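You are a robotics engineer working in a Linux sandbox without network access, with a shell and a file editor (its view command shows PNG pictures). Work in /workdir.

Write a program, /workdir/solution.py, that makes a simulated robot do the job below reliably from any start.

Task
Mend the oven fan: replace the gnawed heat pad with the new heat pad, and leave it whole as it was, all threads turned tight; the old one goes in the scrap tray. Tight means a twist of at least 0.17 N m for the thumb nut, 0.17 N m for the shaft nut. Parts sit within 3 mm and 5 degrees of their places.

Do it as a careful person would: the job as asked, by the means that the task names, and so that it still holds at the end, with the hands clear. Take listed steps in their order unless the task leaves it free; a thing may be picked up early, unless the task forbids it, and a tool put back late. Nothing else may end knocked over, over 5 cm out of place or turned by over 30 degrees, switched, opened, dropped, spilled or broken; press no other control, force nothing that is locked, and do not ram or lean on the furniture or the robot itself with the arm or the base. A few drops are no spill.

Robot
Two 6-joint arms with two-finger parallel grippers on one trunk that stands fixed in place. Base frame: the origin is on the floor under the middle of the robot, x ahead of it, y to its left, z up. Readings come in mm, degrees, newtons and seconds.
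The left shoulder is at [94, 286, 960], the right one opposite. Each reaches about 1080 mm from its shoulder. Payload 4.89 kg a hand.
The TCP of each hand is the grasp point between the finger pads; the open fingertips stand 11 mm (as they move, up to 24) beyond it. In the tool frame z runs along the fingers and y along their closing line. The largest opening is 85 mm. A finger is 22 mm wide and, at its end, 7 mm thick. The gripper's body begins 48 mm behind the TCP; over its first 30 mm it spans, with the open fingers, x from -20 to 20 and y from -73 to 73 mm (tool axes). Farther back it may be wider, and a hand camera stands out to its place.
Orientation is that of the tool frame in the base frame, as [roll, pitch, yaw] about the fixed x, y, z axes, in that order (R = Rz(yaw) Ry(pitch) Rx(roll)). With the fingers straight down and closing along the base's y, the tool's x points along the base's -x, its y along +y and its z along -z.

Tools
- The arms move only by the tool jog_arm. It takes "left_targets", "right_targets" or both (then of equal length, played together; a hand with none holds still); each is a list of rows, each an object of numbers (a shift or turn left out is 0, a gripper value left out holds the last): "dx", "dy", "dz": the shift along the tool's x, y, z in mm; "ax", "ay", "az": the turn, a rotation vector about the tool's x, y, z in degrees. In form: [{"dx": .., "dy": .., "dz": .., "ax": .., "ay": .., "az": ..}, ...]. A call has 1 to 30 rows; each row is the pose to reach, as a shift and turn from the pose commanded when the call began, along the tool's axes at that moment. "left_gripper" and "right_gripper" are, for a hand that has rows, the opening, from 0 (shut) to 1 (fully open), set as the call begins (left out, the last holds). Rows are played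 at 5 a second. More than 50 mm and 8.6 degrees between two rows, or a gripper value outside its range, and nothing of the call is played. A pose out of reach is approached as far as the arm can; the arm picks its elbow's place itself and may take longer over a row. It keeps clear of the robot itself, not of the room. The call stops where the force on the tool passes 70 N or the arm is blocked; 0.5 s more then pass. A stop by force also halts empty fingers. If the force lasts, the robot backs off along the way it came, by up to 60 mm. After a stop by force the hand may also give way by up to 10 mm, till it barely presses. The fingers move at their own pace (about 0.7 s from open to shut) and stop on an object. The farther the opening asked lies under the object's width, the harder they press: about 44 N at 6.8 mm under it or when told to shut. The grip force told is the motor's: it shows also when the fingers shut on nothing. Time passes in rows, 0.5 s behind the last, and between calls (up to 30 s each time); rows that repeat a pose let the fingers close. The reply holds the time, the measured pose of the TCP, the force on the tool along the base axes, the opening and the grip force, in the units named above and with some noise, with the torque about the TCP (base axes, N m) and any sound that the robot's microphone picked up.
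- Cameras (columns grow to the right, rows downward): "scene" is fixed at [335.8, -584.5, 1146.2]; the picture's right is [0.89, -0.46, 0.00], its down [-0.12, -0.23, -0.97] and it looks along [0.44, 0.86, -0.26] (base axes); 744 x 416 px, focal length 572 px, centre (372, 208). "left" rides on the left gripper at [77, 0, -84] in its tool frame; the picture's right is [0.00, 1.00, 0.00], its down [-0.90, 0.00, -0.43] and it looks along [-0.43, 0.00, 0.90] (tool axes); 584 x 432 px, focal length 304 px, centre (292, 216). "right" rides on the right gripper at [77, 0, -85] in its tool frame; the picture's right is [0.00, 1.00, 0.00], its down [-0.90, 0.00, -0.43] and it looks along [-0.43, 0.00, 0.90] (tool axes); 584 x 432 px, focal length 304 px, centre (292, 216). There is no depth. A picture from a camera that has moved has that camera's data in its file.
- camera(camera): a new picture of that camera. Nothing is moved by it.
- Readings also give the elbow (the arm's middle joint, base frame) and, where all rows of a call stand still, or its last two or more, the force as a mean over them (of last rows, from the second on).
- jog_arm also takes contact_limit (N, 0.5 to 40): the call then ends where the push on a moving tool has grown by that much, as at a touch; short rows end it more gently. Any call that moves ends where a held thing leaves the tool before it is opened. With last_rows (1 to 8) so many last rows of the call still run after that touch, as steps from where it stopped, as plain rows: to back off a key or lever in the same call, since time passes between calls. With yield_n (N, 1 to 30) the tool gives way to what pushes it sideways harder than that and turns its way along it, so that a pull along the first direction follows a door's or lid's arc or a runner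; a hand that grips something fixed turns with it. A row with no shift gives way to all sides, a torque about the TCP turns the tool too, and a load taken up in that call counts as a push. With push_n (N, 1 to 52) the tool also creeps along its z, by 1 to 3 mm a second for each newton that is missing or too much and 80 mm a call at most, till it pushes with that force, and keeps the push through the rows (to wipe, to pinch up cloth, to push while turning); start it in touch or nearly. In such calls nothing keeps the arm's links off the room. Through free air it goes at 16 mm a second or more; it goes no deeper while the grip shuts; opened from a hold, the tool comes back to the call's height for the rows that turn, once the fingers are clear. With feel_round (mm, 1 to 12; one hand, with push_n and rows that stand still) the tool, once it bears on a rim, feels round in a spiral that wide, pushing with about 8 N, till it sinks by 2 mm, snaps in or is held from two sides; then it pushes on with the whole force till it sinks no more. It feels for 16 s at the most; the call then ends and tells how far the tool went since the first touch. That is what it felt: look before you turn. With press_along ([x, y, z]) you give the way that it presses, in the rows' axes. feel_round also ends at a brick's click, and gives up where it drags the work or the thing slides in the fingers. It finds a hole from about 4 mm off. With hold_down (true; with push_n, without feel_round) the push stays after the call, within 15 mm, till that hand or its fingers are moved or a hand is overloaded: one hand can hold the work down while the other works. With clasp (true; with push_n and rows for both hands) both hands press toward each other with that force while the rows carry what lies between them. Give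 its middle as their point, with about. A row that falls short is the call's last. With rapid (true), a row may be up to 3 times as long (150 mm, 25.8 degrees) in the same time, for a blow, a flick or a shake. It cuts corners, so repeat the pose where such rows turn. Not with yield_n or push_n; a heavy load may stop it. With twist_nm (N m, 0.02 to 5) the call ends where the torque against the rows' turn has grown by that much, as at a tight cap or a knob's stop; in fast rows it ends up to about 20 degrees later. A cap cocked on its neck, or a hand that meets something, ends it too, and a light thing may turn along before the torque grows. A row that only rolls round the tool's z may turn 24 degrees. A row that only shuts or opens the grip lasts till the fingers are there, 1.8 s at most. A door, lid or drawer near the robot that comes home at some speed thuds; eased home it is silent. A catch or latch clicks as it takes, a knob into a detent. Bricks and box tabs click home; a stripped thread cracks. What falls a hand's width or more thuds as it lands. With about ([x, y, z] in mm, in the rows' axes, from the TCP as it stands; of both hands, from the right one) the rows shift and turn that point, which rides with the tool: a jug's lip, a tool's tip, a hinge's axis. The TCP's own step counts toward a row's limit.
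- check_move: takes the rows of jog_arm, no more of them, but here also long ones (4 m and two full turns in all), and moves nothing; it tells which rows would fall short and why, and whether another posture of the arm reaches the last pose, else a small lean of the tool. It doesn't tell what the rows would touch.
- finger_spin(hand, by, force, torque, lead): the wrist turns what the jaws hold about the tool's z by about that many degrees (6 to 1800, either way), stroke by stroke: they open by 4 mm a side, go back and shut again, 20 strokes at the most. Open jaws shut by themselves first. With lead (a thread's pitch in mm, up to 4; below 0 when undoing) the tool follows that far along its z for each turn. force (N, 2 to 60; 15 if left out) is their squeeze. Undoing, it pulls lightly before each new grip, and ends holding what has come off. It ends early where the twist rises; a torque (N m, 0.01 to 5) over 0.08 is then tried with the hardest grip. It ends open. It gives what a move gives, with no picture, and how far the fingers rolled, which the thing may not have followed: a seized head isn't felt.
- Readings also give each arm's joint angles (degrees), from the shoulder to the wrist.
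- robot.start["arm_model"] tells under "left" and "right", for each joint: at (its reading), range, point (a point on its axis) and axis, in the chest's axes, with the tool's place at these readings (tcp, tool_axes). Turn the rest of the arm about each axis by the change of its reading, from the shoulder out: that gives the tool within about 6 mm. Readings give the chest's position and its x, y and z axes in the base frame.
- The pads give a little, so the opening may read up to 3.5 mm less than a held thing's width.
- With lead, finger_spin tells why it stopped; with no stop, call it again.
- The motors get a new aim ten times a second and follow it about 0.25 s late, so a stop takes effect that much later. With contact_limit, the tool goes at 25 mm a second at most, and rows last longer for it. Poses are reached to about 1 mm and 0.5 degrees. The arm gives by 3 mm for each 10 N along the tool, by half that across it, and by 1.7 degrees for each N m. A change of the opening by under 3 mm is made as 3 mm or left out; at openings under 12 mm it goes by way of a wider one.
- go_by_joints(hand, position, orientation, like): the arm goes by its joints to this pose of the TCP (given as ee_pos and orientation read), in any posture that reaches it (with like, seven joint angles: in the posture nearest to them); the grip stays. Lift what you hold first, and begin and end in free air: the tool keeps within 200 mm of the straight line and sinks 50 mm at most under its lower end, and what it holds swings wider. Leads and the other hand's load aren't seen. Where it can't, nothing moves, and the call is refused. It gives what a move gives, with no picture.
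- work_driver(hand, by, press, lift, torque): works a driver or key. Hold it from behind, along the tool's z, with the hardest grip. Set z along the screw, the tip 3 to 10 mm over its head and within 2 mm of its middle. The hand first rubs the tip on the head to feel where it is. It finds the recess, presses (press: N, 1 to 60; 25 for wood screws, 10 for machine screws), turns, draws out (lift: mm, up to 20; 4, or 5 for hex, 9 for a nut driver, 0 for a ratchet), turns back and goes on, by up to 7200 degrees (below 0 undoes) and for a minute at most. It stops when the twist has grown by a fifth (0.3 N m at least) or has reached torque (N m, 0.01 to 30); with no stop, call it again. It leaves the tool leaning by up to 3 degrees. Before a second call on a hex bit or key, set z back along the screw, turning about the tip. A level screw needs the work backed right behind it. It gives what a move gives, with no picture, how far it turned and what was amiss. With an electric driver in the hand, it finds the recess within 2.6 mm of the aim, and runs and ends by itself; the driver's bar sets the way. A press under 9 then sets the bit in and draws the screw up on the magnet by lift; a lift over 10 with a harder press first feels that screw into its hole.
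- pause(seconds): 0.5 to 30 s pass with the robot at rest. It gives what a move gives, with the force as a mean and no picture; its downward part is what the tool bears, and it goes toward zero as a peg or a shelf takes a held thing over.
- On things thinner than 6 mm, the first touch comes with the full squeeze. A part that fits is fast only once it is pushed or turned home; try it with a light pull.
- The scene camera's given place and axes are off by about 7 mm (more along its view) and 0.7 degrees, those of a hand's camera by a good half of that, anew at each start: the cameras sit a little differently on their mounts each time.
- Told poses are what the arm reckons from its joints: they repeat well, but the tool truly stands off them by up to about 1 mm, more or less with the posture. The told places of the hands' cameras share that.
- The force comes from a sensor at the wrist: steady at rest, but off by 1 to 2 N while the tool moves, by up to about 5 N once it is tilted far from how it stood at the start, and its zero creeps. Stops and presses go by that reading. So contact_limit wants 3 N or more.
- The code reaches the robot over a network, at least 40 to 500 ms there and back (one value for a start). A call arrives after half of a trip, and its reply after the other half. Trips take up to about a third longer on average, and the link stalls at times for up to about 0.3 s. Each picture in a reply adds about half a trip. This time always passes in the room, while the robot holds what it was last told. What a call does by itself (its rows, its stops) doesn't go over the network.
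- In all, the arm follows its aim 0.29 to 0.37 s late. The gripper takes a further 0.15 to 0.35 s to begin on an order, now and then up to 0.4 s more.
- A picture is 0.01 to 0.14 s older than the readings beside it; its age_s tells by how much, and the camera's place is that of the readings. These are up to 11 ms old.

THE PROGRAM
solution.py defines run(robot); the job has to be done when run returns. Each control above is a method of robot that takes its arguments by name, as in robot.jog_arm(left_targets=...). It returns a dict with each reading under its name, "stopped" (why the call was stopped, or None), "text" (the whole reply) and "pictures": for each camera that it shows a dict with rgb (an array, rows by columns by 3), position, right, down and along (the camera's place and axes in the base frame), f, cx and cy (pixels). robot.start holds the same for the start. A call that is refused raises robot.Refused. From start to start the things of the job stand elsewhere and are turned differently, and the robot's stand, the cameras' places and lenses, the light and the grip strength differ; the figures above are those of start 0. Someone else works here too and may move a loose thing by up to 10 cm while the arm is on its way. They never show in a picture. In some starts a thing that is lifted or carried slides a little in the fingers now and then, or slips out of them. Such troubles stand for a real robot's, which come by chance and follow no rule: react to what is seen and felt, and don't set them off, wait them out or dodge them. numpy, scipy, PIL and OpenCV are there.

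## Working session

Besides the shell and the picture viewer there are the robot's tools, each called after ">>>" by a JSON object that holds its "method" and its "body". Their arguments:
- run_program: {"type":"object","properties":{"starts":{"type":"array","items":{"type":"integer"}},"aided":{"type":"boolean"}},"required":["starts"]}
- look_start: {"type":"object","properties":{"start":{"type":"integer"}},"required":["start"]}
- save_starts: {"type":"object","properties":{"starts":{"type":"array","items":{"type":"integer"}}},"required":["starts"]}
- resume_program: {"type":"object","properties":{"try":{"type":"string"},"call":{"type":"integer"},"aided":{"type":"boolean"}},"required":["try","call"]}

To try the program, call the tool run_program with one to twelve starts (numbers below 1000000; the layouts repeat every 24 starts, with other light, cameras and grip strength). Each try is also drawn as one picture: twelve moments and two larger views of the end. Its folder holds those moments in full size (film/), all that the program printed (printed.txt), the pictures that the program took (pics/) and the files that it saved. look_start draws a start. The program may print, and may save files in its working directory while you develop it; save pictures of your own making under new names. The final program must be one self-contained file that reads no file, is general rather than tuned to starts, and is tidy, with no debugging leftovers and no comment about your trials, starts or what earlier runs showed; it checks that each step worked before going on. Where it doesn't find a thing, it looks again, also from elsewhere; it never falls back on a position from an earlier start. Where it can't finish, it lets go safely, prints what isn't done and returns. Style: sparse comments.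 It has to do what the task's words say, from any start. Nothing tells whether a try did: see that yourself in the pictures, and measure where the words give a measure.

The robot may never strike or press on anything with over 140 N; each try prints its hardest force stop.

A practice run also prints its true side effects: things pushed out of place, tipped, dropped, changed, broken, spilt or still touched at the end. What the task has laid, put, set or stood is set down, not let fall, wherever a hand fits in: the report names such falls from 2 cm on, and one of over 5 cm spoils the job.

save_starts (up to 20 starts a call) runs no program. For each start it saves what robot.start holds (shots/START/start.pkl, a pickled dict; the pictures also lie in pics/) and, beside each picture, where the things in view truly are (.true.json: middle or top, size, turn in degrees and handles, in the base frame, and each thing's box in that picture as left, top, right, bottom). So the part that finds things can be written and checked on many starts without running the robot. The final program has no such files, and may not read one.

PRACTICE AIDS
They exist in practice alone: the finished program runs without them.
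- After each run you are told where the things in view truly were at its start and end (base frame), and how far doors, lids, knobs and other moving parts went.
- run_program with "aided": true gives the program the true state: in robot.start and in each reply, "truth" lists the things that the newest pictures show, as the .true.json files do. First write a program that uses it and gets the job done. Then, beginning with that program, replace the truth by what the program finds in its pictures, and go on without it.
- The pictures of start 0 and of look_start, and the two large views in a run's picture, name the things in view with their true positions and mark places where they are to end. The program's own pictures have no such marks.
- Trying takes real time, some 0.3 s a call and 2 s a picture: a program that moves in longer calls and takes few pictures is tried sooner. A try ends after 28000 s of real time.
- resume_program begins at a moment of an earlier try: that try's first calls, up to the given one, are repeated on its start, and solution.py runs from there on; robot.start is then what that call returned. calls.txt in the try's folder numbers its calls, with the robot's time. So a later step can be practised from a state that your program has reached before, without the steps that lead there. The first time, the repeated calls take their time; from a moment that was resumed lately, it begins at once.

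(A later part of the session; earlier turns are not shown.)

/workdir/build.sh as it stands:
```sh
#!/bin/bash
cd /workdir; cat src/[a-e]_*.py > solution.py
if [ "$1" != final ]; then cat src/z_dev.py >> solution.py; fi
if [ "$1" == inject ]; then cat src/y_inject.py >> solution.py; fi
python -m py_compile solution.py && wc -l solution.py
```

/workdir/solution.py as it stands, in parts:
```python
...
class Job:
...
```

```bash
cd /workdir && grep -n "screw_down\|unscrew\|tighten\|>>" runs/056_start480027/log.txt | cut -c1-200; a=$(grep "screw_down thumb nut+52" runs/056_start480027/log.txt | head -1 | sed 's/.*#\([0-9]*\).*/\1/'); awk -v a=$a '{n=substr($2,2)+0; if (n>=a+75 && n<=a+115) print}' runs/056_start480027/moves.txt | cut -c1-220 | sed -e 's/jog_arm //' -e 's/  */ /g'
```

```text
6:   61.0 #31     unscrew shaft nut
35:  238.2 #99     unscrew thumb nut+52
54:  478.4 #217    unscrew thumb nut-52
132:  788.0 #353    screw_down thumb nut-52
133:  901.2 #398         >> stopped in row 23 (right hand): the torque grew by the amount asked; the commanded pose is now the measured one [857.3, -157.4, 853.7] [0.3, -0.1, 0.9] [0.0, 0.06, 0.18] 23
134:  905.9 #400        tighten thumb nut-52
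135:  920.4 #409      tighten thumb nut-52 -> 0.35 felt [0.89 0.63]
147:  955.7 #424         >> the right tool went since the first touch: [-0.1, 1.5, -7.1] | stopped in row 2 (right hand): it sank and bears again, or is held from two sides; the  [929.1, -86.0, 859.8]
149:  957.3 #425    screw_down thumb nut+52
150: 1158.1 #525         >> stopped in row 3 (right hand): the torque grew by the amount asked; the commanded pose is now the measured one [929.4, -85.0, 855.5] [5.7, 0.0, 1.4] [0.15, 0.39, -0.2] 23.8
151: 1163.0 #527        tighten thumb nut+52
152: 1172.5 #533      tighten thumb nut+52 -> 0.30 felt [0.74 0.93]
177: 1236.0 #563    screw_down shaft nut
178: 1342.3 #603         >> stopped in row 8 (right hand): the torque grew by the amount asked; the commanded pose is now the measured one [894.4, -121.5, 898.2] [2.1, -3.0, 0.2] [0.01, 0.22, -0.01] 2
179: 1346.3 #605        tighten shaft nut
180: 1357.7 #612      tighten shaft nut -> 0.29 felt [-0.11 -0.23]
 1103.4 #500 n=5 [ 0. 0. 0.31 0. 0. 110. ] {'twist_nm': 0.1} [929.3, -85.0, 855.9] [178.6, 6.2, 170.5] [2.6, 0.5, 1.5] [-0.25, 0.07, 0.04] 24.8 
 1105.0 #501 n=1 [0. 0. 0. 0. 0. 0.] {'right_gripper': 0.3764705882352941} [929.2, -85.3, 855.7] [177.7, 5.8, 170.4] [0.8, -0.1, 0.8] [-0.02, 0.11, 0.02] 31.7 
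 1108.0 #502 n=10 [ -0.08 0.02 -0.99 0. 0. -110. ] {} [929.3, -85.5, 856.5] [-173.7, 0.0, -79.6] [1.0, -0.7, 0.8] [0.07, 0.14, 0.04] 31.7 
 1109.6 #503 n=1 [0. 0. 0. 0. 0. 0.] {'right_gripper': 0.1411764705882353} [929.3, -85.4, 856.7] [-173.9, 0.0, -79.6] [3.7, 0.0, 1.0] [0.02, 0.26, 0.06] 24.1 
 1110.8 #504 n=1 [0. 0. 1. 0. 0. 0.] {} [929.3, -85.4, 856.7] [-173.9, 0.0, -79.6] [3.9, 0.5, 2.2] [-0.01, 0.3, 0.06] 24.1 
 1114.8 #505 n=11 [ 0. 0. 0.31 0. 0. 110. ] {'twist_nm': 0.1} [928.9, -84.9, 855.6] [178.5, 5.8, 170.3] [0.0, -0.8, 0.8] [-0.3, 0.2, 0.02] 23.1 
 1117.4 #506 n=1 [0. 0. 0. 0. 0. 0.] {'right_gripper': 0.3764705882352941} [928.7, -85.0, 855.3] [177.8, 5.8, 170.2] [0.9, -1.0, 0.6] [0.11, 0.12, 0.05] 32.3 
 1120.3 #507 n=10 [ 0.23 0.02 -1.02 0. 0. -110. ] {} [929.0, -85.1, 856.5] [-173.8, 0.1, -79.7] [1.2, -0.3, 1.4] [0.02, 0.18, 0.04] 32.3 
 1121.9 #508 n=1 [0. 0. 0. 0. 0. 0.] {'right_gripper': 0.1411764705882353} [929.3, -85.3, 856.6] [-173.9, 0.1, -79.7] [3.9, 0.6, 1.1] [0.0, 0.23, 0.03] 25.7 
 1123.1 #509 n=1 [0. 0. 1. 0. 0. 0.] {} [929.3, -85.3, 856.6] [-173.9, 0.1, -79.7] [3.6, 0.6, 3.2] [-0.03, 0.24, 0.06] 25.7 
 1126.3 #510 n=11 [ 0. 0. 0.31 0. 0. 110. ] {'twist_nm': 0.1} [929.0, -85.0, 855.2] [178.3, 6.0, 170.4] [3.3, 1.3, 0.8] [-0.27, 0.09, 0.06] 25.1 
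 1127.9 #511 n=1 [0. 0. 0. 0. 0. 0.] {'right_gripper': 0.3764705882352941} [929.0, -85.1, 855.2] [177.9, 5.6, 170.3] [0.9, -0.5, 0.8] [0.05, 0.12, 0.04] 31.7 
 1130.9 #512 n=10 [ 0.04 -0.05 -1.01 0. 0. -110.01] {} [929.2, -84.8, 856.4] [-173.7, 0.0, -79.6] [0.8, -0.6, 0.9] [0.07, 0.11, 0.03] 31.7 
 1132.9 #513 n=1 [0. 0. 0. 0. 0. 0.] {'right_gripper': 0.1411764705882353} [929.2, -84.9, 856.7] [-173.9, 0.0, -79.6] [2.4, -0.4, 1.4] [0.08, 0.25, 0.06] 24.1 
 1134.1 #514 n=1 [0. 0. 1. 0. 0. 0.] {} [929.2, -84.9, 856.7] [-173.9, 0.1, -79.6] [4.3, 0.5, 3.4] [0.05, 0.3, 0.06] 24.1 
 1137.3 #515 n=11 [ 0. 0. 0.31 0. 0. 110. ] {'twist_nm': 0.1} [929.6, -84.9, 855.4] [178.3, 6.1, 170.2] [4.4, 1.2, 3.8] [-0.29, 0.16, 0.05] 23.1 
 1139.8 #516 n=1 [0. 0. 0. 0. 0. 0.] {'right_gripper': 0.3764705882352941} [929.6, -84.9, 855.5] [178.4, 6.2, 170.0] [1.1, -0.6, 1.0] [0.05, 0.18, 0.04] 32.3 
 1142.8 #517 n=10 [ -0.31 0.09 -0.96 0. 0. -110. ] {} [929.4, -85.3, 856.3] [-173.9, 0.2, -79.8] [1.2, -0.2, 0.7] [0.02, 0.18, 0.03] 32.3 
 1144.4 #518 n=1 [0. 0. 0. 0. 0. 0.] {'right_gripper': 0.1411764705882353} [929.3, -85.3, 856.4] [-174.0, 0.2, -79.8] [1.4, 0.2, 1.3] [-0.02, 0.22, 0.03] 25.7 
 1145.6 #519 n=1 [0. 0. 1. 0. 0. 0.] {} [929.3, -85.2, 856.4] [-174.0, 0.1, -79.8] [4.0, 0.7, 3.0] [-0.01, 0.29, 0.05] 25.7 
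 1148.8 #520 n=11 [ 0. 0. 0.31 0. 0. 110. ] {'twist_nm': 0.1} [929.2, -84.7, 855.1] [178.5, 5.7, 170.5] [-0.7, -1.1, 3.5] [-0.25, 0.26, 0.06] 24.8 
 1150.8 #521 n=1 [0. 0. 0. 0. 0. 0.] {'right_gripper': 0.3764705882352941} [930.2, -85.2, 854.7] [177.8, 5.8, 170.4] [1.0, -0.4, 0.5] [0.04, 0.14, 0.03] 31.7 
 1153.8 #522 n=10 [ 0.15 0.11 -1.01 0. 0. -110. ] {} [929.8, -84.6, 855.5] [-173.8, 0.0, -79.5] [0.8, -0.9, 0.8] [0.11, 0.1, 0.06] 31.7 
 1155.6 #523 n=1 [0. 0. 0. 0. 0. 0.] {'right_gripper': 0.1411764705882353} [929.5, -84.8, 855.5] [-174.1, 0.0, -79.4] [3.8, 0.0, 1.3] [0.1, 0.25, 0.1] 24.1 
 1156.8 #524 n=1 [0. 0. 1. 0. 0. 0.] {} [929.5, -84.8, 855.5] [-174.0, 0.0, -79.4] [3.6, 0.0, 2.6] [0.11, 0.23, 0.11] 24.1 
 1158.1 #525 n=11 [ 0. 0. 0.21 0. 0. 110. ] {'twist_nm': 0.1} [929.4, -85.0, 855.5] [-174.2, 0.8, -86.0] [5.7, 0.0, 1.4] [0.15, 0.39, -0.2] 23.8 stopped in row 3 (right hand): the torque grew by
 1160.6 #526 n=1 [0. 0. 0. 0. 0. 0.] {'right_gripper': 0.3764705882352941} [929.4, -85.0, 855.5] [-174.3, 0.7, -85.1] [0.9, -0.5, 0.4] [0.06, 0.13, 0.03] 32.3 
 1163.0 #527 n=7 [-0.2 0.23 -0.3 0. 0. 38.86] {} [929.2, -84.9, 855.7] [-175.5, 4.2, -123.1] [0.5, -0.8, 0.8] [0.09, 0.07, 0.05] 32.3 
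 1164.5 #528 n=1 [0. 0. 0. 0. 0. 0.] {'right_gripper': 0.1411764705882353} [929.4, -84.9, 855.7] [-175.7, 4.2, -123.4] [3.6, -1.7, 0.9] [0.1, 0.15, -0.02] 24.4 
 1166.1 #529 n=3 [0. 0. 0. 0. 0. 8.] {} [929.3, -85.1, 855.8] [-176.4, 4.8, -131.0] [4.2, -2.3, 0.8] [0.04, 0.26, 0.23] 23.8 
 1167.7 #530 n=3 [0. 0. 0. 0. 0. 3.33] {} [929.3, -85.0, 855.8] [-176.5, 4.8, -134.3] [4.5, -1.5, 1.0] [0.03, 0.08, 0.27] 23.8 
 1169.2 #531 n=3 [0. 0. 0. 0. 0. 3.] {} [929.4, -85.0, 855.9] [-177.0, 4.9, -137.0] [4.9, -2.3, 0.8] [-0.06, 0.13, 0.28] 23.8 
 1170.9 #532 n=3 [0. 0. 0. 0. 0. 3.] {} [929.3, -85.0, 855.9] [-177.1, 5.3, -140.1] [3.6, -2.4, 0.8] [0.02, 0.19, 0.35] 23.8 
 1172.5 #533 n=1 [0. 0. 0. 0. 0. 0.] {'right_gripper': 0.3764705882352941} [929.1, -84.7, 855.9] [-177.1, 5.3, -140.8] [0.9, -0.5, 0.6] [0.05, 0.11, 0.04] 32.3 
 1174.1 #534 n=3 [ 0. 0. -35. 0. 0. -0.] {} [925.4, -85.6, 890.6] [-177.1, 5.3, -140.8] [1.2, -0.7, 0.0] [0.08, 0.15, 0.03] 32.3 
 1179.3 #536 n=14 [ 283.34 -301.77 32.65 -0.42 6.05 45.5 ] {'right_gripper': 0.4823529411764706} [900.5, -498.0, 847.4] [-179.7, 0.3, 173.7] [1.3, -0.3, 0.5] [0.03, 0.18, 0.03] 41.2 
 1183.5 #538 n=12 [ 7.9 0.23 52.3 -0.3 0.3 1.1 ] {'contact_limit': 4} [892.9, -496.2, 795.3] [179.9, -0.1, 172.7] [1.2, -0.6, 0.6] [0.07, 0.16, 0.04] 41.2 
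 1187.2 #540 n=10 [-0.3 -0.34 24.07 0.03 -0.03 0.01] {'contact_limit': 4} [893.5, -497.1, 771.2] [179.9, -0.1, 172.7] [1.3, -0.3, 0.2] [0.02, 0.18, 0.03] 41.2 
```

```bash
cd /workdir && cat > src/x_jam.py <<'E'

_jam = dict(done=set(), strokes=0, fake=False)
_turn0, _tighten0, _screw0 = Job.turn_nut, Job.tighten, Job.screw_down
def _turn(self, nut, angle, *a, **k):
    _turn0(self, nut, angle, *a, **k)
    if 'twist_nm' in k and nut not in _jam['done']:
        _jam['strokes'] += abs(angle)
        if _jam['strokes'] > {-52: 400, 52: 1100, 0: 1400}[round(nut.offset)]:
            _jam['done'].add(nut); _jam.update(strokes=0, fake=True); self.arm.stopped = 'fake'
def _tighten(self, nut):
    if _jam['fake']:
        _jam['fake'] = False
        return 0.51
    return _tighten0(self, nut)
Job.turn_nut, Job.tighten = _turn, _tighten
E
./build.sh && cat src/x_jam.py >> solution.py
```

```text
1906 solution.py
```

>>> {"method": "run_program", "body": {"starts": [1,27], "aided": true}}

```text
start 1: the program ran to its end; ended at 1377 s after 607 calls; force stops 0; side effects: none; picture: runs/057_start1/film.png
truly, at the start (base frame, mm): new heat pad middle [725.0, 221.0, 746.0], turned 113.0 degrees; clamp plate middle [818.0, 297.0, 831.0], turned -90.0 degrees; fan impeller middle [818.0, 297.0, 859.0], turned -90.0 degrees; thumb nut middle [818.0, 245.0, 833.0], turned -90.0 degrees; shaft nut middle [818.0, 297.0, 877.0], turned -90.0 degrees; gnawed heat pad middle [818.0, 297.0, 816.0], turned -90.0 degrees; scrap tray top [780.0, 16.0, 744.0], turned -67.0 degrees
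truly, at the end (base frame, mm): new heat pad middle [819.0, 297.0, 816.0], turned 90.0 degrees; clamp plate middle [819.0, 296.0, 831.0], turned -90.0 degrees; fan impeller middle [819.0, 296.0, 859.0], turned -90.0 degrees; thumb nut middle [818.0, 245.0, 833.0], turned 104.0 degrees; shaft nut middle [818.0, 297.0, 877.0], turned 55.0 degrees; gnawed heat pad middle [779.0, 18.0, 750.0], turned -68.0 degrees; scrap tray top [780.0, 16.0, 744.0], turned -67.0 degrees; scrap tray middle [780.0, 16.0, 752.0], turned -67.0 degrees
The thumb nut jams at 0.51 N m.
The thumb nut is tight at 0.33 N m.
The thumb nut jams at 0.51 N m.
The thumb nut is tight at 0.31 N m.
The shaft nut jams at 0.51 N m.
The shaft nut is tight at 0.37 N m.
The heat pad is replaced and the fan is whole again.

start 27: the program ran to its end; ended at 1758 s after 820 calls; force stops 0; side effects: none; picture: runs/057_start27/film.png
truly, at the start (base frame, mm): new heat pad middle [769.0, -121.0, 746.0], turned 39.0 degrees; clamp plate middle [894.0, -121.0, 831.0], turned -135.0 degrees; fan impeller middle [894.0, -121.0, 859.0], turned -135.0 degrees; thumb nut middle [858.0, -158.0, 833.0], turned -135.0 degrees; shaft nut middle [894.0, -121.0, 877.0], turned -135.0 degrees; gnawed heat pad middle [894.0, -121.0, 816.0], turned -135.0 degrees; scrap tray top [827.0, -271.0, 744.0], turned -163.0 degrees
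truly, at the end (base frame, mm): new heat pad middle [895.0, -122.0, 816.0], turned 45.0 degrees; clamp plate middle [895.0, -121.0, 831.0], turned -135.0 degrees; fan impeller middle [894.0, -121.0, 859.0], turned -135.0 degrees; thumb nut middle [858.0, -158.0, 833.0], turned 81.0 degrees; shaft nut middle [894.0, -121.0, 877.0], turned 82.0 degrees; gnawed heat pad middle [830.0, -270.0, 750.0], turned -163.0 degrees; scrap tray top [827.0, -271.0, 744.0], turned -163.0 degrees; scrap tray middle [827.0, -271.0, 752.0], turned -163.0 degrees
The thumb nut jams at 0.51 N m.
The thumb nut is tight at 0.33 N m.
The thumb nut jams at 0.51 N m.
The thumb nut is tight at 0.28 N m.
The shaft nut jams at 0.51 N m.
The shaft nut is tight at 0.40 N m.
The heat pad is replaced and the fan is whole again.
```

```bash
cd /workdir && ./build.sh final && cp solution.py final_v4.py && awk 'length>120' solution.py | wc -l; python -m pyflakes solution.py 2>&1 | head; diff final_v3.py final_v4.py; grep -n "open(\|truth\|pickle\|imwrite" solution.py
```

```text
1805 solution.py
0
python3.13: No module named pyflakes
1622a1623,1626
>     def free_swing(self, nut):
>         """The swing at which the fingers close across the plate, far from its flanges and from the shaft."""
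>         return wrap(yaw_of(self.scene.fan) - self.arm.bearing(self.scene.seat(nut)), 180)
> 
1624,1625c1628,1629
<         """The swings between which a nut is turned; at both, open fingers clear the plate's flanges."""
<         swings = np.arange(-164, 165, 2)
---
>         """Swings at which open fingers clear the flanges. A leaning hand keeps its knuckles short of the shaft."""
>         free, swings = self.free_swing(nut), np.arange(-164, 165, 2)
1627,1628c1631,1633
<             across = self.arm.bearing(self.scene.seat(nut)) + swings - yaw_of(self.scene.fan)
<             swings = swings[abs(wrap(across, 180)) > 50]
---
>             if lean_of(self.turning_pose(nut, 0, free)) > 0.2:
>                 return free - 55, free + 55
>             swings = swings[abs(wrap(swings - free, 180)) > 50]
1632c1637
<         """A hand that has to lean holds the nut higher, to clear the plate and the shaft."""
---
>         """A hand that has to lean holds the nut higher, to clear the plate."""
1636c1641
<         return raised(tool, max(rise, 0.45 * lean_of(tool)) + lean_of(tool) / 4)
---
>         return raised(tool, rise + lean_of(tool) / 4)
1684c1689
<         while total < 130 and most < TIGHT:
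---
>         while total < 60 and most < TIGHT:
1692c1697
<         """Turn the nut, which lies on its thread, till it is tight."""
---
>         """Turn the nut, which lies on its thread, till it is tight. Returns whether it has gone all the way down."""
1697c1702,1703
<             arm.hop_to(self.turning_pose(nut, rise, start))
---
>             swing = self.free_swing(nut) + 10 if resisted else start
>             arm.hop_to(self.turning_pose(nut, rise, swing))
1702c1708
<                 resisted, rise = arm.stopped, max(rise - advance, 0)
---
>                 resisted = arm.stopped
1705,1706c1711,1713
<                 print(f'The {nut.name} is tight at {reached:.2f} N m.')
<                 return
---
>                 print(f'The {nut.name} {"is tight" if rise < 1 else "jams"} at {reached:.2f} N m.')
>                 nut.pose = raised(self.scene.seat(nut), rise)
>                 return rise < 1
1708a1716
>             rise = max(rise - PITCH * (swing - arm.swing(arm.tool)) / 360, 0)
1741,1742c1749
<         if part.is_nut:
<             self.screw_down(part)
---
>         down = not part.is_nut or self.screw_down(part)
1744c1751
<         if self.is_seated(part):
---
>         if down and self.is_seated(part):
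```

>>> {"method": "run_program", "body": {"starts": [480039,480040,480041,480042,480043,480044,480045,480046,480047,480048,480049,480051]}}

```text
start 480039: the program ran to its end; ended at 719 s after 290 calls; force stops 0; side effects: none; picture: runs/058_start480039/film.png
truly, at the start (base frame, mm): new heat pad middle [726.0, 142.0, 746.0], turned -127.0 degrees; clamp plate middle [818.0, 247.0, 831.0], turned -90.0 degrees; fan impeller middle [818.0, 247.0, 859.0], turned -90.0 degrees; thumb nut middle [818.0, 195.0, 833.0], turned -90.0 degrees; shaft nut middle [818.0, 247.0, 877.0], turned -90.0 degrees; gnawed heat pad middle [818.0, 247.0, 816.0], turned -90.0 degrees; scrap tray top [917.0, -23.0, 744.0], turned -58.0 degrees
truly, at the end (base frame, mm): new heat pad middle [726.0, 142.0, 746.0], turned -127.0 degrees; clamp plate middle [669.0, 261.0, 748.0], turned -90.0 degrees; fan impeller middle [742.0, 427.0, 749.0], turned -60.0 degrees; thumb nut middle [908.0, 329.0, 747.0], turned 158.0 degrees; thumb nut middle [818.0, 91.0, 747.0], turned 124.0 degrees; gnawed heat pad middle [1029.0, 38.0, 746.0], turned -110.0 degrees; scrap tray top [915.0, -24.0, 744.0], turned -58.0 degrees
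Trying again: the gnawed pad slipped out of the fingers.
Stopped: the gnawed pad lies where the hand does not fit. Not done: put the gnawed pad in the tray; fit the new pad; fit the clamp plate; fit the thumb nut; fit the thumb nut; fit the impeller; fit the shaft nut.

start 480040: the program ran to its end; ended at 1046 s after 479 calls; force stops 0; side effects: none; picture: runs/058_start480040/film.png
truly, at the start (base frame, mm): new heat pad middle [703.0, 316.0, 746.0], turned 88.0 degrees; clamp plate middle [818.0, 347.0, 831.0], turned -90.0 degrees; fan impeller middle [818.0, 347.0, 859.0], turned -90.0 degrees; thumb nut middle [818.0, 399.0, 833.0], turned -90.0 degrees; thumb nut middle [818.0, 295.0, 833.0], turned -90.0 degrees; shaft nut middle [818.0, 347.0, 877.0], turned -90.0 degrees; gnawed heat pad middle [818.0, 347.0, 816.0], turned -90.0 degrees; scrap tray top [750.0, 67.0, 744.0], turned 142.0 degrees
truly, at the end (base frame, mm): new heat pad middle [818.0, 347.0, 816.0], turned 90.0 degrees; clamp plate middle [818.0, 348.0, 831.0], turned -90.0 degrees; fan impeller middle [818.0, 347.0, 859.0], turned -90.0 degrees; thumb nut middle [818.0, 295.0, 833.0], turned 87.0 degrees; shaft nut middle [818.0, 347.0, 877.0], turned 127.0 degrees; gnawed heat pad middle [750.0, 68.0, 750.0], turned 142.0 degrees; scrap tray top [750.0, 67.0, 744.0], turned 142.0 degrees; scrap tray middle [750.0, 67.0, 752.0], turned 142.0 degrees
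Trying again: the new pad slipped out of the fingers.
The thumb nut is tight at 0.30 N m.
The thumb nut is tight at 0.33 N m.
The shaft nut is tight at 0.35 N m.
The heat pad is replaced and the fan is whole again.

start 480041: the program ran to its end; ended at 1090 s after 471 calls; force stops 0; side effects: none; picture: runs/058_start480041/film.png
truly, at the start (base frame, mm): new heat pad middle [712.0, 283.0, 746.0], turned 135.0 degrees; clamp plate middle [818.0, 347.0, 831.0], turned -90.0 degrees; fan impeller middle [818.0, 347.0, 859.0], turned -90.0 degrees; thumb nut middle [818.0, 295.0, 833.0], turned -90.0 degrees; shaft nut middle [818.0, 347.0, 877.0], turned -90.0 degrees; gnawed heat pad middle [818.0, 347.0, 816.0], turned -90.0 degrees; scrap tray top [748.0, 69.0, 744.0], turned -88.0 degrees
truly, at the end (base frame, mm): new heat pad middle [819.0, 347.0, 816.0], turned 90.0 degrees; clamp plate middle [818.0, 347.0, 831.0], turned -90.0 degrees; fan impeller middle [818.0, 347.0, 859.0], turned -90.0 degrees; thumb nut middle [818.0, 295.0, 833.0], turned 135.0 degrees; shaft nut middle [818.0, 347.0, 877.0], turned 128.0 degrees; gnawed heat pad middle [748.0, 68.0, 750.0], turned -88.0 degrees; scrap tray top [748.0, 69.0, 744.0], turned -88.0 degrees; scrap tray middle [748.0, 69.0, 752.0], turned -88.0 degrees
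The thumb nut is tight at 0.35 N m.
The thumb nut is tight at 0.33 N m.
The shaft nut is tight at 0.29 N m.
The heat pad is replaced and the fan is whole again.

start 480042: the program ran to its end; ended at 1018 s after 468 calls; force stops 0; side effects: none; picture: runs/058_start480042/film.png
truly, at the start (base frame, mm): new heat pad middle [756.0, 77.0, 746.0], turned -109.0 degrees; clamp plate middle [868.0, 247.0, 831.0], turned -90.0 degrees; fan impeller middle [868.0, 247.0, 859.0], turned -90.0 degrees; thumb nut middle [868.0, 299.0, 833.0], turned -90.0 degrees; thumb nut middle [868.0, 195.0, 833.0], turned -90.0 degrees; shaft nut middle [868.0, 247.0, 877.0], turned -90.0 degrees; gnawed heat pad middle [868.0, 247.0, 816.0], turned -90.0 degrees; scrap tray top [931.0, -9.0, 744.0], turned -64.0 degrees
truly, at the end (base frame, mm): new heat pad middle [869.0, 247.0, 816.0], turned -90.0 degrees; clamp plate middle [868.0, 247.0, 831.0], turned -90.0 degrees; fan impeller middle [868.0, 246.0, 859.0], turned -90.0 degrees; thumb nut middle [868.0, 299.0, 833.0], turned 175.0 degrees; thumb nut middle [868.0, 195.0, 833.0], turned 134.0 degrees; shaft nut middle [868.0, 247.0, 877.0], turned 108.0 degrees; gnawed heat pad middle [924.0, 0.0, 750.0], turned -64.0 degrees
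The thumb nut is tight at 0.31 N m.
The thumb nut is tight at 0.40 N m.
The shaft nut is tight at 0.33 N m.
The heat pad is replaced and the fan is whole again.

start 480043: the program ran to its end; ended at 1006 s after 482 calls; force stops 0; side effects: none; picture: runs/058_start480043/film.png
truly, at the start (base frame, mm): new heat pad middle [796.0, 186.0, 746.0], turned 44.0 degrees; clamp plate middle [918.0, 347.0, 831.0], turned -90.0 degrees; fan impeller middle [918.0, 347.0, 859.0], turned -90.0 degrees; thumb nut middle [918.0, 295.0, 833.0], turned -90.0 degrees; shaft nut middle [918.0, 347.0, 877.0], turned -90.0 degrees; gnawed heat pad middle [918.0, 347.0, 816.0], turned -90.0 degrees; scrap tray top [992.0, 115.0, 744.0], turned -65.0 degrees
truly, at the end (base frame, mm): new heat pad middle [919.0, 347.0, 816.0], turned 90.0 degrees; clamp plate middle [919.0, 347.0, 831.0], turned -90.0 degrees; fan impeller middle [918.0, 347.0, 859.0], turned -90.0 degrees; thumb nut middle [918.0, 295.0, 833.0], turned 117.0 degrees; shaft nut middle [918.0, 347.0, 877.0], turned 129.0 degrees; gnawed heat pad middle [986.0, 121.0, 750.0], turned 114.0 degrees; scrap tray middle [992.0, 115.0, 752.0], turned -65.0 degrees
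The thumb nut is tight at 0.29 N m.
The thumb nut is tight at 0.29 N m.
The shaft nut is tight at 0.32 N m.
The heat pad is replaced and the fan is whole again.

start 480044: the program ran to its end; ended at 982 s after 457 calls; force stops 0; side effects: none; picture: runs/058_start480044/film.png
truly, at the start (base frame, mm): new heat pad middle [697.0, 168.0, 746.0], turned 64.0 degrees; clamp plate middle [818.0, 247.0, 831.0], turned -90.0 degrees; fan impeller middle [818.0, 247.0, 859.0], turned -90.0 degrees; thumb nut middle [818.0, 299.0, 833.0], turned -90.0 degrees; thumb nut middle [818.0, 195.0, 833.0], turned -90.0 degrees; shaft nut middle [818.0, 247.0, 877.0], turned -90.0 degrees; gnawed heat pad middle [818.0, 247.0, 816.0], turned -90.0 degrees; scrap tray top [888.0, -19.0, 744.0], turned -97.0 degrees
truly, at the end (base frame, mm): new heat pad middle [818.0, 247.0, 816.0], turned 90.0 degrees; clamp plate middle [819.0, 246.0, 831.0], turned -90.0 degrees; fan impeller middle [818.0, 246.0, 859.0], turned -90.0 degrees; thumb nut middle [818.0, 299.0, 833.0], turned -6.0 degrees; thumb nut middle [818.0, 195.0, 833.0], turned 129.0 degrees; shaft nut middle [818.0, 247.0, 877.0], turned 106.0 degrees; gnawed heat pad middle [886.0, -11.0, 750.0], turned -97.0 degrees; scrap tray top [888.0, -19.0, 744.0], turned -97.0 degrees
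The thumb nut is tight at 0.35 N m.
The thumb nut is tight at 0.34 N m.
The shaft nut is tight at 0.32 N m.
The heat pad is replaced and the fan is whole again.

start 480045: the program ran to its end; ended at 1155 s after 494 calls; force stops 0; side effects: none; picture: runs/058_start480045/film.png
truly, at the start (base frame, mm): new heat pad middle [723.0, 145.0, 746.0], turned -164.0 degrees; clamp plate middle [818.0, 347.0, 831.0], turned -90.0 degrees; fan impeller middle [818.0, 347.0, 859.0], turned -90.0 degrees; thumb nut middle [818.0, 295.0, 833.0], turned -90.0 degrees; shaft nut middle [818.0, 347.0, 877.0], turned -90.0 degrees; gnawed heat pad middle [818.0, 347.0, 816.0], turned -90.0 degrees; scrap tray top [899.0, 122.0, 744.0], turned -75.0 degrees
truly, at the end (base frame, mm): new heat pad middle [819.0, 346.0, 816.0], turned -90.0 degrees; clamp plate middle [818.0, 347.0, 831.0], turned -90.0 degrees; fan impeller middle [819.0, 347.0, 859.0], turned -90.0 degrees; thumb nut middle [818.0, 295.0, 833.0], turned 156.0 degrees; shaft nut middle [818.0, 347.0, 877.0], turned 100.0 degrees; gnawed heat pad middle [896.0, 124.0, 750.0], turned -74.0 degrees; scrap tray top [899.0, 122.0, 744.0], turned -75.0 degrees; scrap tray middle [899.0, 122.0, 752.0], turned -75.0 degrees
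The thumb nut is tight at 0.29 N m.
The thumb nut is tight at 0.36 N m.
Trying again: the impeller slipped out of the fingers.
The shaft nut is tight at 0.31 N m.
The heat pad is replaced and the fan is whole again.

start 480046: the program ran to its end; ended at 1010 s after 464 calls; force stops 0; side effects: none; picture: runs/058_start480046/film.png
truly, at the start (base frame, mm): new heat pad middle [725.0, 18.0, 746.0], turned 101.0 degrees; clamp plate middle [818.0, 297.0, 831.0], turned -90.0 degrees; fan impeller middle [818.0, 297.0, 859.0], turned -90.0 degrees; thumb nut middle [818.0, 349.0, 833.0], turned -90.0 degrees; thumb nut middle [818.0, 245.0, 833.0], turned -90.0 degrees; shaft nut middle [818.0, 297.0, 877.0], turned -90.0 degrees; gnawed heat pad middle [818.0, 297.0, 816.0], turned -90.0 degrees; scrap tray top [906.0, 80.0, 744.0], turned -94.0 degrees
truly, at the end (base frame, mm): new heat pad middle [819.0, 297.0, 816.0], turned 90.0 degrees; clamp plate middle [818.0, 297.0, 831.0], turned -90.0 degrees; fan impeller middle [818.0, 296.0, 859.0], turned -90.0 degrees; thumb nut middle [818.0, 245.0, 833.0], turned 73.0 degrees; shaft nut middle [818.0, 297.0, 877.0], turned 104.0 degrees; gnawed heat pad middle [906.0, 79.0, 750.0], turned -94.0 degrees; scrap tray top [906.0, 80.0, 744.0], turned -94.0 degrees
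The thumb nut is tight at 0.33 N m.
The thumb nut is tight at 0.31 N m.
The shaft nut is tight at 0.34 N m.
The heat pad is replaced and the fan is whole again.

start 480047: the program ran to its end; ended at 959 s after 421 calls; force stops 0; side effects: none; picture: runs/058_start480047/film.png
truly, at the start (base frame, mm): new heat pad middle [763.0, 271.0, 746.0], turned 139.0 degrees; clamp plate middle [868.0, 297.0, 831.0], turned -90.0 degrees; fan impeller middle [868.0, 297.0, 859.0], turned -90.0 degrees; thumb nut middle [868.0, 349.0, 833.0], turned -90.0 degrees; thumb nut middle [868.0, 245.0, 833.0], turned -90.0 degrees; shaft nut middle [868.0, 297.0, 877.0], turned -90.0 degrees; gnawed heat pad middle [868.0, 297.0, 816.0], turned -90.0 degrees; scrap tray top [823.0, 41.0, 744.0], turned -34.0 degrees
truly, at the end (base frame, mm): new heat pad middle [869.0, 296.0, 816.0], turned 90.0 degrees; clamp plate middle [868.0, 297.0, 831.0], turned -90.0 degrees; fan impeller middle [868.0, 297.0, 859.0], turned -90.0 degrees; thumb nut middle [868.0, 245.0, 833.0], turned 67.0 degrees; shaft nut middle [928.0, 147.0, 749.0], turned 119.0 degrees; gnawed heat pad middle [824.0, 41.0, 750.0], turned 146.0 degrees; scrap tray top [823.0, 41.0, 744.0], turned -34.0 degrees; scrap tray middle [823.0, 41.0, 752.0], turned -34.0 degrees
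Trying again: the gnawed pad slipped out of the fingers.
The thumb nut is tight at 0.30 N m.
The thumb nut is tight at 0.28 N m.
Stopped: the shaft nut lies where the hand does not fit. Not done: fit the shaft nut.

start 480048: the program ran to its end; ended at 1033 s after 462 calls; force stops 0; side effects: none; picture: runs/058_start480048/film.png
truly, at the start (base frame, mm): new heat pad middle [715.0, 146.0, 746.0], turned 67.0 degrees; clamp plate middle [818.0, 247.0, 831.0], turned -90.0 degrees; fan impeller middle [818.0, 247.0, 859.0], turned -90.0 degrees; thumb nut middle [818.0, 299.0, 833.0], turned -90.0 degrees; thumb nut middle [818.0, 195.0, 833.0], turned -90.0 degrees; shaft nut middle [818.0, 247.0, 877.0], turned -90.0 degrees; gnawed heat pad middle [818.0, 247.0, 816.0], turned -90.0 degrees; scrap tray top [827.0, -40.0, 744.0], turned -90.0 degrees
truly, at the end (base frame, mm): new heat pad middle [818.0, 247.0, 816.0], turned 90.0 degrees; clamp plate middle [817.0, 247.0, 831.0], turned -90.0 degrees; fan impeller middle [818.0, 247.0, 859.0], turned -90.0 degrees; thumb nut middle [818.0, 299.0, 833.0], turned 14.0 degrees; thumb nut middle [818.0, 195.0, 833.0], turned 134.0 degrees; shaft nut middle [818.0, 247.0, 877.0], turned 122.0 degrees; gnawed heat pad middle [826.0, -43.0, 750.0], turned -91.0 degrees; scrap tray top [827.0, -40.0, 744.0], turned -90.0 degrees
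The thumb nut is tight at 0.34 N m.
The thumb nut is tight at 0.33 N m.
The shaft nut is tight at 0.29 N m.
The heat pad is replaced and the fan is whole again.

start 480049: the program ran to its end; ended at 1092 s after 469 calls; force stops 0; side effects: none; picture: runs/058_start480049/film.png
truly, at the start (base frame, mm): new heat pad middle [725.0, 221.0, 746.0], turned 113.0 degrees; clamp plate middle [818.0, 297.0, 831.0], turned -90.0 degrees; fan impeller middle [818.0, 297.0, 859.0], turned -90.0 degrees; thumb nut middle [818.0, 349.0, 833.0], turned -90.0 degrees; thumb nut middle [818.0, 245.0, 833.0], turned -90.0 degrees; shaft nut middle [818.0, 297.0, 877.0], turned -90.0 degrees; gnawed heat pad middle [818.0, 297.0, 816.0], turned -90.0 degrees; scrap tray top [780.0, 16.0, 744.0], turned -67.0 degrees
truly, at the end (base frame, mm): new heat pad middle [818.0, 296.0, 816.0], turned 90.0 degrees; clamp plate middle [818.0, 297.0, 831.0], turned -90.0 degrees; fan impeller middle [818.0, 297.0, 859.0], turned -90.0 degrees; thumb nut middle [818.0, 245.0, 833.0], turned 150.0 degrees; shaft nut middle [818.0, 297.0, 877.0], turned 106.0 degrees; gnawed heat pad middle [780.0, 18.0, 750.0], turned -67.0 degrees; scrap tray top [780.0, 16.0, 744.0], turned -67.0 degrees; scrap tray middle [780.0, 16.0, 752.0], turned -67.0 degrees
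The thumb nut is tight at 0.31 N m.
The thumb nut is tight at 0.31 N m.
The shaft nut is tight at 0.31 N m.
The heat pad is replaced and the fan is whole again.

start 480051: the program ran to its end; ended at 1443 s after 624 calls; force stops 0; side effects: none; picture: runs/058_start480051/film.png
truly, at the start (base frame, mm): new heat pad middle [769.0, -121.0, 746.0], turned 39.0 degrees; clamp plate middle [894.0, -121.0, 831.0], turned -135.0 degrees; fan impeller middle [894.0, -121.0, 859.0], turned -135.0 degrees; thumb nut middle [858.0, -158.0, 833.0], turned -135.0 degrees; shaft nut middle [894.0, -121.0, 877.0], turned -135.0 degrees; gnawed heat pad middle [894.0, -121.0, 816.0], turned -135.0 degrees; scrap tray top [827.0, -271.0, 744.0], turned -163.0 degrees; scrap tray middle [827.0, -271.0, 752.0], turned -163.0 degrees
truly, at the end (base frame, mm): new heat pad middle [895.0, -121.0, 816.0], turned 45.0 degrees; clamp plate middle [894.0, -121.0, 831.0], turned -135.0 degrees; fan impeller middle [894.0, -120.0, 859.0], turned -135.0 degrees; thumb nut middle [858.0, -158.0, 833.0], turned -117.0 degrees; shaft nut middle [894.0, -121.0, 877.0], turned 88.0 degrees; gnawed heat pad middle [825.0, -268.0, 750.0], turned -163.0 degrees; scrap tray top [827.0, -271.0, 744.0], turned -163.0 degrees; scrap tray middle [827.0, -271.0, 752.0], turned -163.0 degrees
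The thumb nut is tight at 0.30 N m.
The thumb nut is tight at 0.29 N m.
The shaft nut is tight at 0.29 N m.
The heat pad is replaced and the fan is whole again.
```

View /workdir/runs/058_start480039/film.png

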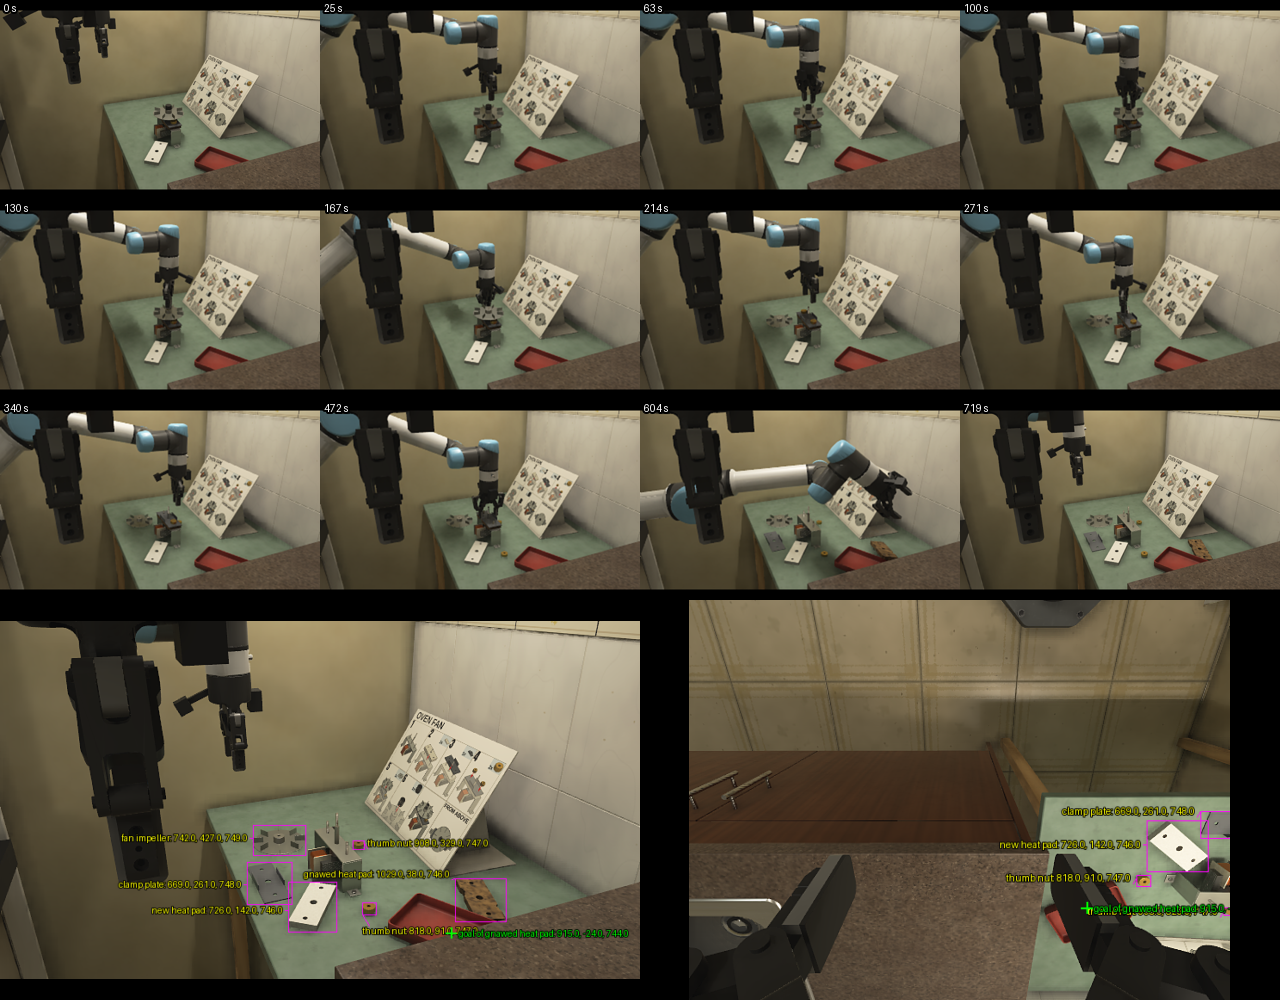

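View /workdir/runs/058_start480047/film.png

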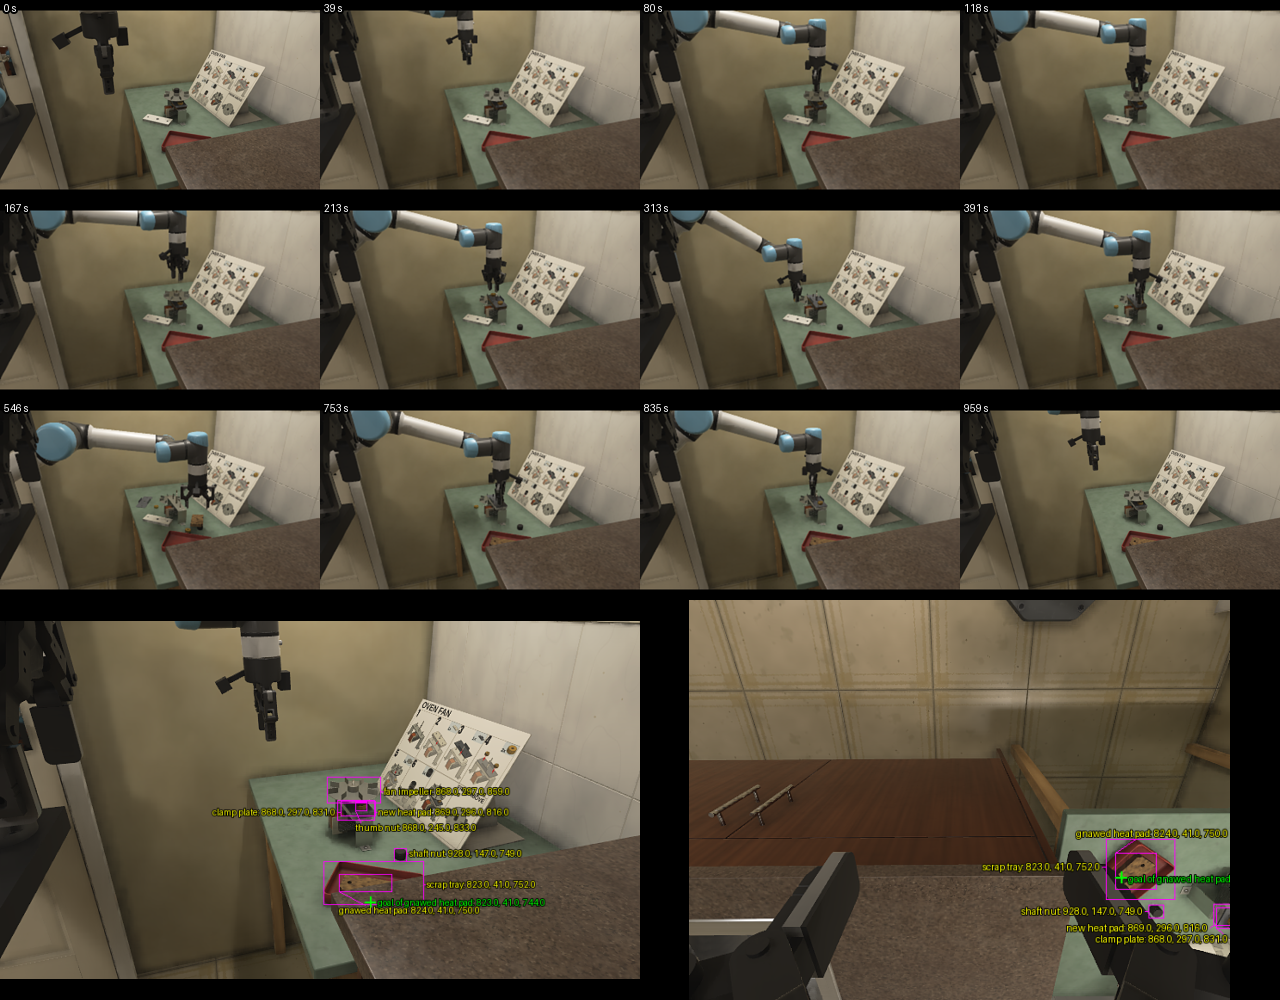

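```bash
cd /workdir && sed -n 352,392p src/e_job.py; sed -n 106,196p src/d_scene.py; ls runs/058_start480039/pics | tail -8; ls runs/058_start480047/pics | tail -8; grep -n "def cheapest" -A22 src/*.py | cut -d- -f3-
```

```text
            self.take(part, arm.tool @ inverse(grasp.lined_up), grasp.width)
        return self.held is part

    def drag_clear(self, part, tried):
        """Press on a part that lies too close to something and slide it to more room. Returns whether it tried."""
        arm, scene, shut = self.arm, self.scene, Grasp(None, 0, 0)
        outline = apply(part.pose, part.shape.rim + part.shape.middle)
        tool = cheapest([(cost, arm.within_reach(tool, 40, fingertip(0))) for cost, tool in part.presses()],
                        lambda tool: self.strain(tool, shut, part) + 20 * likeness(tool, tried), 160)

        def dragged(way):
            return arm.within_reach(shifted(tool, way), 40, fingertip(0))

        def room(way):
            points = np.vstack([outline + share * way for share in (0.15, 0.3, 0.6, 1)])
            gaps = np.minimum(scene.gaps(dots(points), part), on_plan(scene.inland, points))
            return gaps.mean() + min(0, gaps.min()) - self.strain(dragged(way), shut, part) / 8

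        if tool is None or self.clearance(tool, shut, part) < -1.5:
            return False
        tried.append(tool)
        way, above = max(at_height(circle(36), 0), key=room), raised(tool, 4 if part.is_nut else 20)
        with suppress(Blocked):
            self.travel(arm.within_reach(backed(above, APPROACH)), 0)
            if arm.feel_to(above, 4, 15, -tool[:3, 2]) < 3:
                arm.feel_to(raised(tool, -3), 4, 20)
                end = raised(dragged(way), arm.aim[2, 3] - tool[2, 3])
                arm.follow([arm.aim] * 7 + arm.path(arm.aim, end, 2.5), push_n=7, press_along=arm.downward)
                arm.rise(5)
            arm.back_off(max(20, APPROACH + (arm.aim - above)[:3, 3] @ tool[:3, 2]))
        self.search(part)
        return True

    def pick(self, part, bound_for):
        arm, failed, pressed = self.arm, [], []
        for _ in range(16):
            pose, grasp = part.pose, self.choose_grasp(part, bound_for, failed)
            flat = part.is_nut or part.is_slab and abs(pose[2, 2]) > 0.8
            slides = flat and part.shape.lowest(pose) < self.scene.bench + 20
            cramped = grasp is None or self.clearance(pose @ grasp.tool, grasp, part) < 0
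            if slides and len(failed) + 4 * cramped > len(pressed) + 1 and self.drag_clear(part, pressed):
        guesses = [raised(guess, self.floor_at(part, guess) - self.bench) for guess in view.spot(part, self.bench)]
        covered = any(other.fitted and not other.offset and other.level >= part.level
                      for other in self.parts if other is not part)
        return guesses if covered else guesses + [raised(self.seat(part), THREAD * part.is_nut)]

    def rate(self, views, part, guess, slack):
        """How well the part fits the pictures near the guess (0 if it doesn't), and at what pose."""
        if colour_share(views, part, guess) < 0.3:
            return 0.0, guess
        pose, support, _ = fit(views, part.shape, guess, slack)
        colour = colour_share(views, part, pose)
        outline = apply(pose, part.shape.rim + part.shape.middle)
        plausible = (np.median(on_plan(self.inland, outline)) > -20 and part.shape.lowest(pose) > self.bench - 3
                     and not self.collides(part, pose))
        return (support + 0.3 * colour) * (plausible and support > 0.35 and colour > 0.55), pose

    def accept(self, part, found, least):
        """Take the best of the rated poses, turned as like the last one as the part's symmetry allows."""
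        rating, pose = max(found, key=lambda result: result[0], default=(0, None))
        if rating > least:
            if tilt_of(pose) < 2:
                pose = frame(*pose[:3, 3], yaw_of(pose))
            if part.pose is not None and tilt_of(pose) < 45:
                turn = yaw_of(part.pose) - yaw_of(pose)
                pose = pose @ frame(yaw=turn - (wrap(turn, part.period) if part.period else 0))
            part.pose = pose
        return rating > least

    def locate(self, view, part):
        """Update the part's pose from one view. Returns whether it is seen."""
        view.screens = self.obstacles(part)
        guesses = [] if part.pose is None else [part.pose]
        if part.pose is None or tilt_of(part.pose) < 0.1:
            guesses += self.level_guesses(view, part)
        found = [self.rate([view], part, guess, part.slack) for guess in guesses]
        if part.pose is not None and found[0][0] > 0.5:
            found[0] = found[0][0] + 0.1, found[0][1]
        return self.accept(part, found, 0.5)

    def may_be_there(self, view, part):
        """Like locate, but content with a part that known things hide."""
        view.screens = self.obstacles(part)
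        return len(view.match_colour(part, part.pose)) < 50 or self.locate(view, part)

    def identify(self, views, part, centre):
        """Find the part, however it lies, in views from several sides. Returns whether it is seen."""
        for view in views:
            view.screens = self.obstacles(part)
        shape, found = part.shape, []
        level = [guess for view in views[-3:] for guess in self.level_guesses(view, part)]
        guesses = [] if part is self.tray else hunt(views, part, centre, self)
        guesses += [raised(guess, 8) for guess in level[-1:] if guess[2, 3] > self.bench + 50]
        if part.is_nut:
            attitudes = [(0, 0), (0, 180), *product(range(0, 360, 30), [90]), *product(range(0, 360, 60), (50, 130))]
            guesses = [frame(*apply(guess, shape.middle), *angles) @ frame(*-shape.middle)
                       for guess in guesses for angles in attitudes]
        elif shape is not PAD:
            guesses += [shape.flipped(guess) for guess in guesses]
        for guess in guesses + [part.pose] * (part.pose is not None):
            if part is self.impeller:
                guess = best_turn(views, shape, guess, 45)
            found.append(self.rate(views, part, self.right_side_up(views, part, guess), FREE))
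        found = sorted((result for result in found if result[0]), key=lambda result: -result[0])
        level += [shape.settled(pose, self.floor_at(part, pose)) for _, pose in found[:6]]
        for guess in distinct(level, shape, 1.5):
            rating, pose = self.rate(views, part, guess, FLAT)
            found.append((rating + 0.05, pose))
        found = [(rating, self.right_side_up(views, part, pose)) for rating, pose in found]
        return self.accept(part, [(rating - doubt(views, part, pose), pose) for rating, pose in found], 0.65)

    def recheck(self, views, but):
        """Find anew the loose things that the views show to be gone from their places."""
        for part in self.parts:
            if part is not but and part.pose is not None and not part.fitted:
                for view in views:
                    view.screens = self.obstacles(part)
                matches = [view.match_colour(part, part.pose) for view in views]
                shares = [match.mean() for match in matches if len(match) > 70]
                if len(shares) > 1 and max(shares) < 0.5:
                    self.identify(views, part, part.pose)

    def right_side_up(self, views, part, pose):
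        """Choose among the poses that share one outline."""
        other = part.shape.flipped(pose)
        if part.shape is PAD and pose[2, 2] < 0:
            pose = other
        elif part is self.shaft_nut:
            pose = max(pose, other, key=lambda pose: hollowness(views, pose) + 0.15 * pose[2, 2])
        if part.is_nut and abs(pose[2, 2]) < 0.99:
            pose = frame(*pose[:3, 3], np.degrees(np.arctan2(pose[1, 2], pose[0, 2])), tilt_of(pose))
        return pose
326_left.json
326_left.png
328_left.json
328_left.png
330_left.json
330_left.png
333_left.json
333_left.png
460_left.json
460_left.png
462_left.json
462_left.png
465_left.json
465_left.png
469_left.json
469_left.png
src/a_geometry.py:115:def cheapest(options, extra_cost, limit):
    """The best of the (cost, option) pairs once an extra cost is added, or None if all pass the limit."""
    best = None
    for cost, option in sorted(options, key=lambda pair: pair[0]):
        if cost >= limit:
            break
        cost += extra_cost(option)
        if cost < limit:
            best, limit = option, cost
    return best


def circle(radius, x=0.0):
    angles = np.linspace(0, 2 * np.pi, int(np.clip(3.5 * radius, 16, 96)), endpoint=False)
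    return np.c_[x + radius * np.cos(angles), radius * np.sin(angles)]


def rectangle(length, width, x=0.0, y=0.0, yaw=0.0):
    corners = np.array([[1, 1], [-1, 1], [-1, -1], [1, -1]]) * [length / 2, width / 2] + [x, y]
    return corners @ frame(yaw=yaw)[:2, :2].T


def at_height(outline, z):
```

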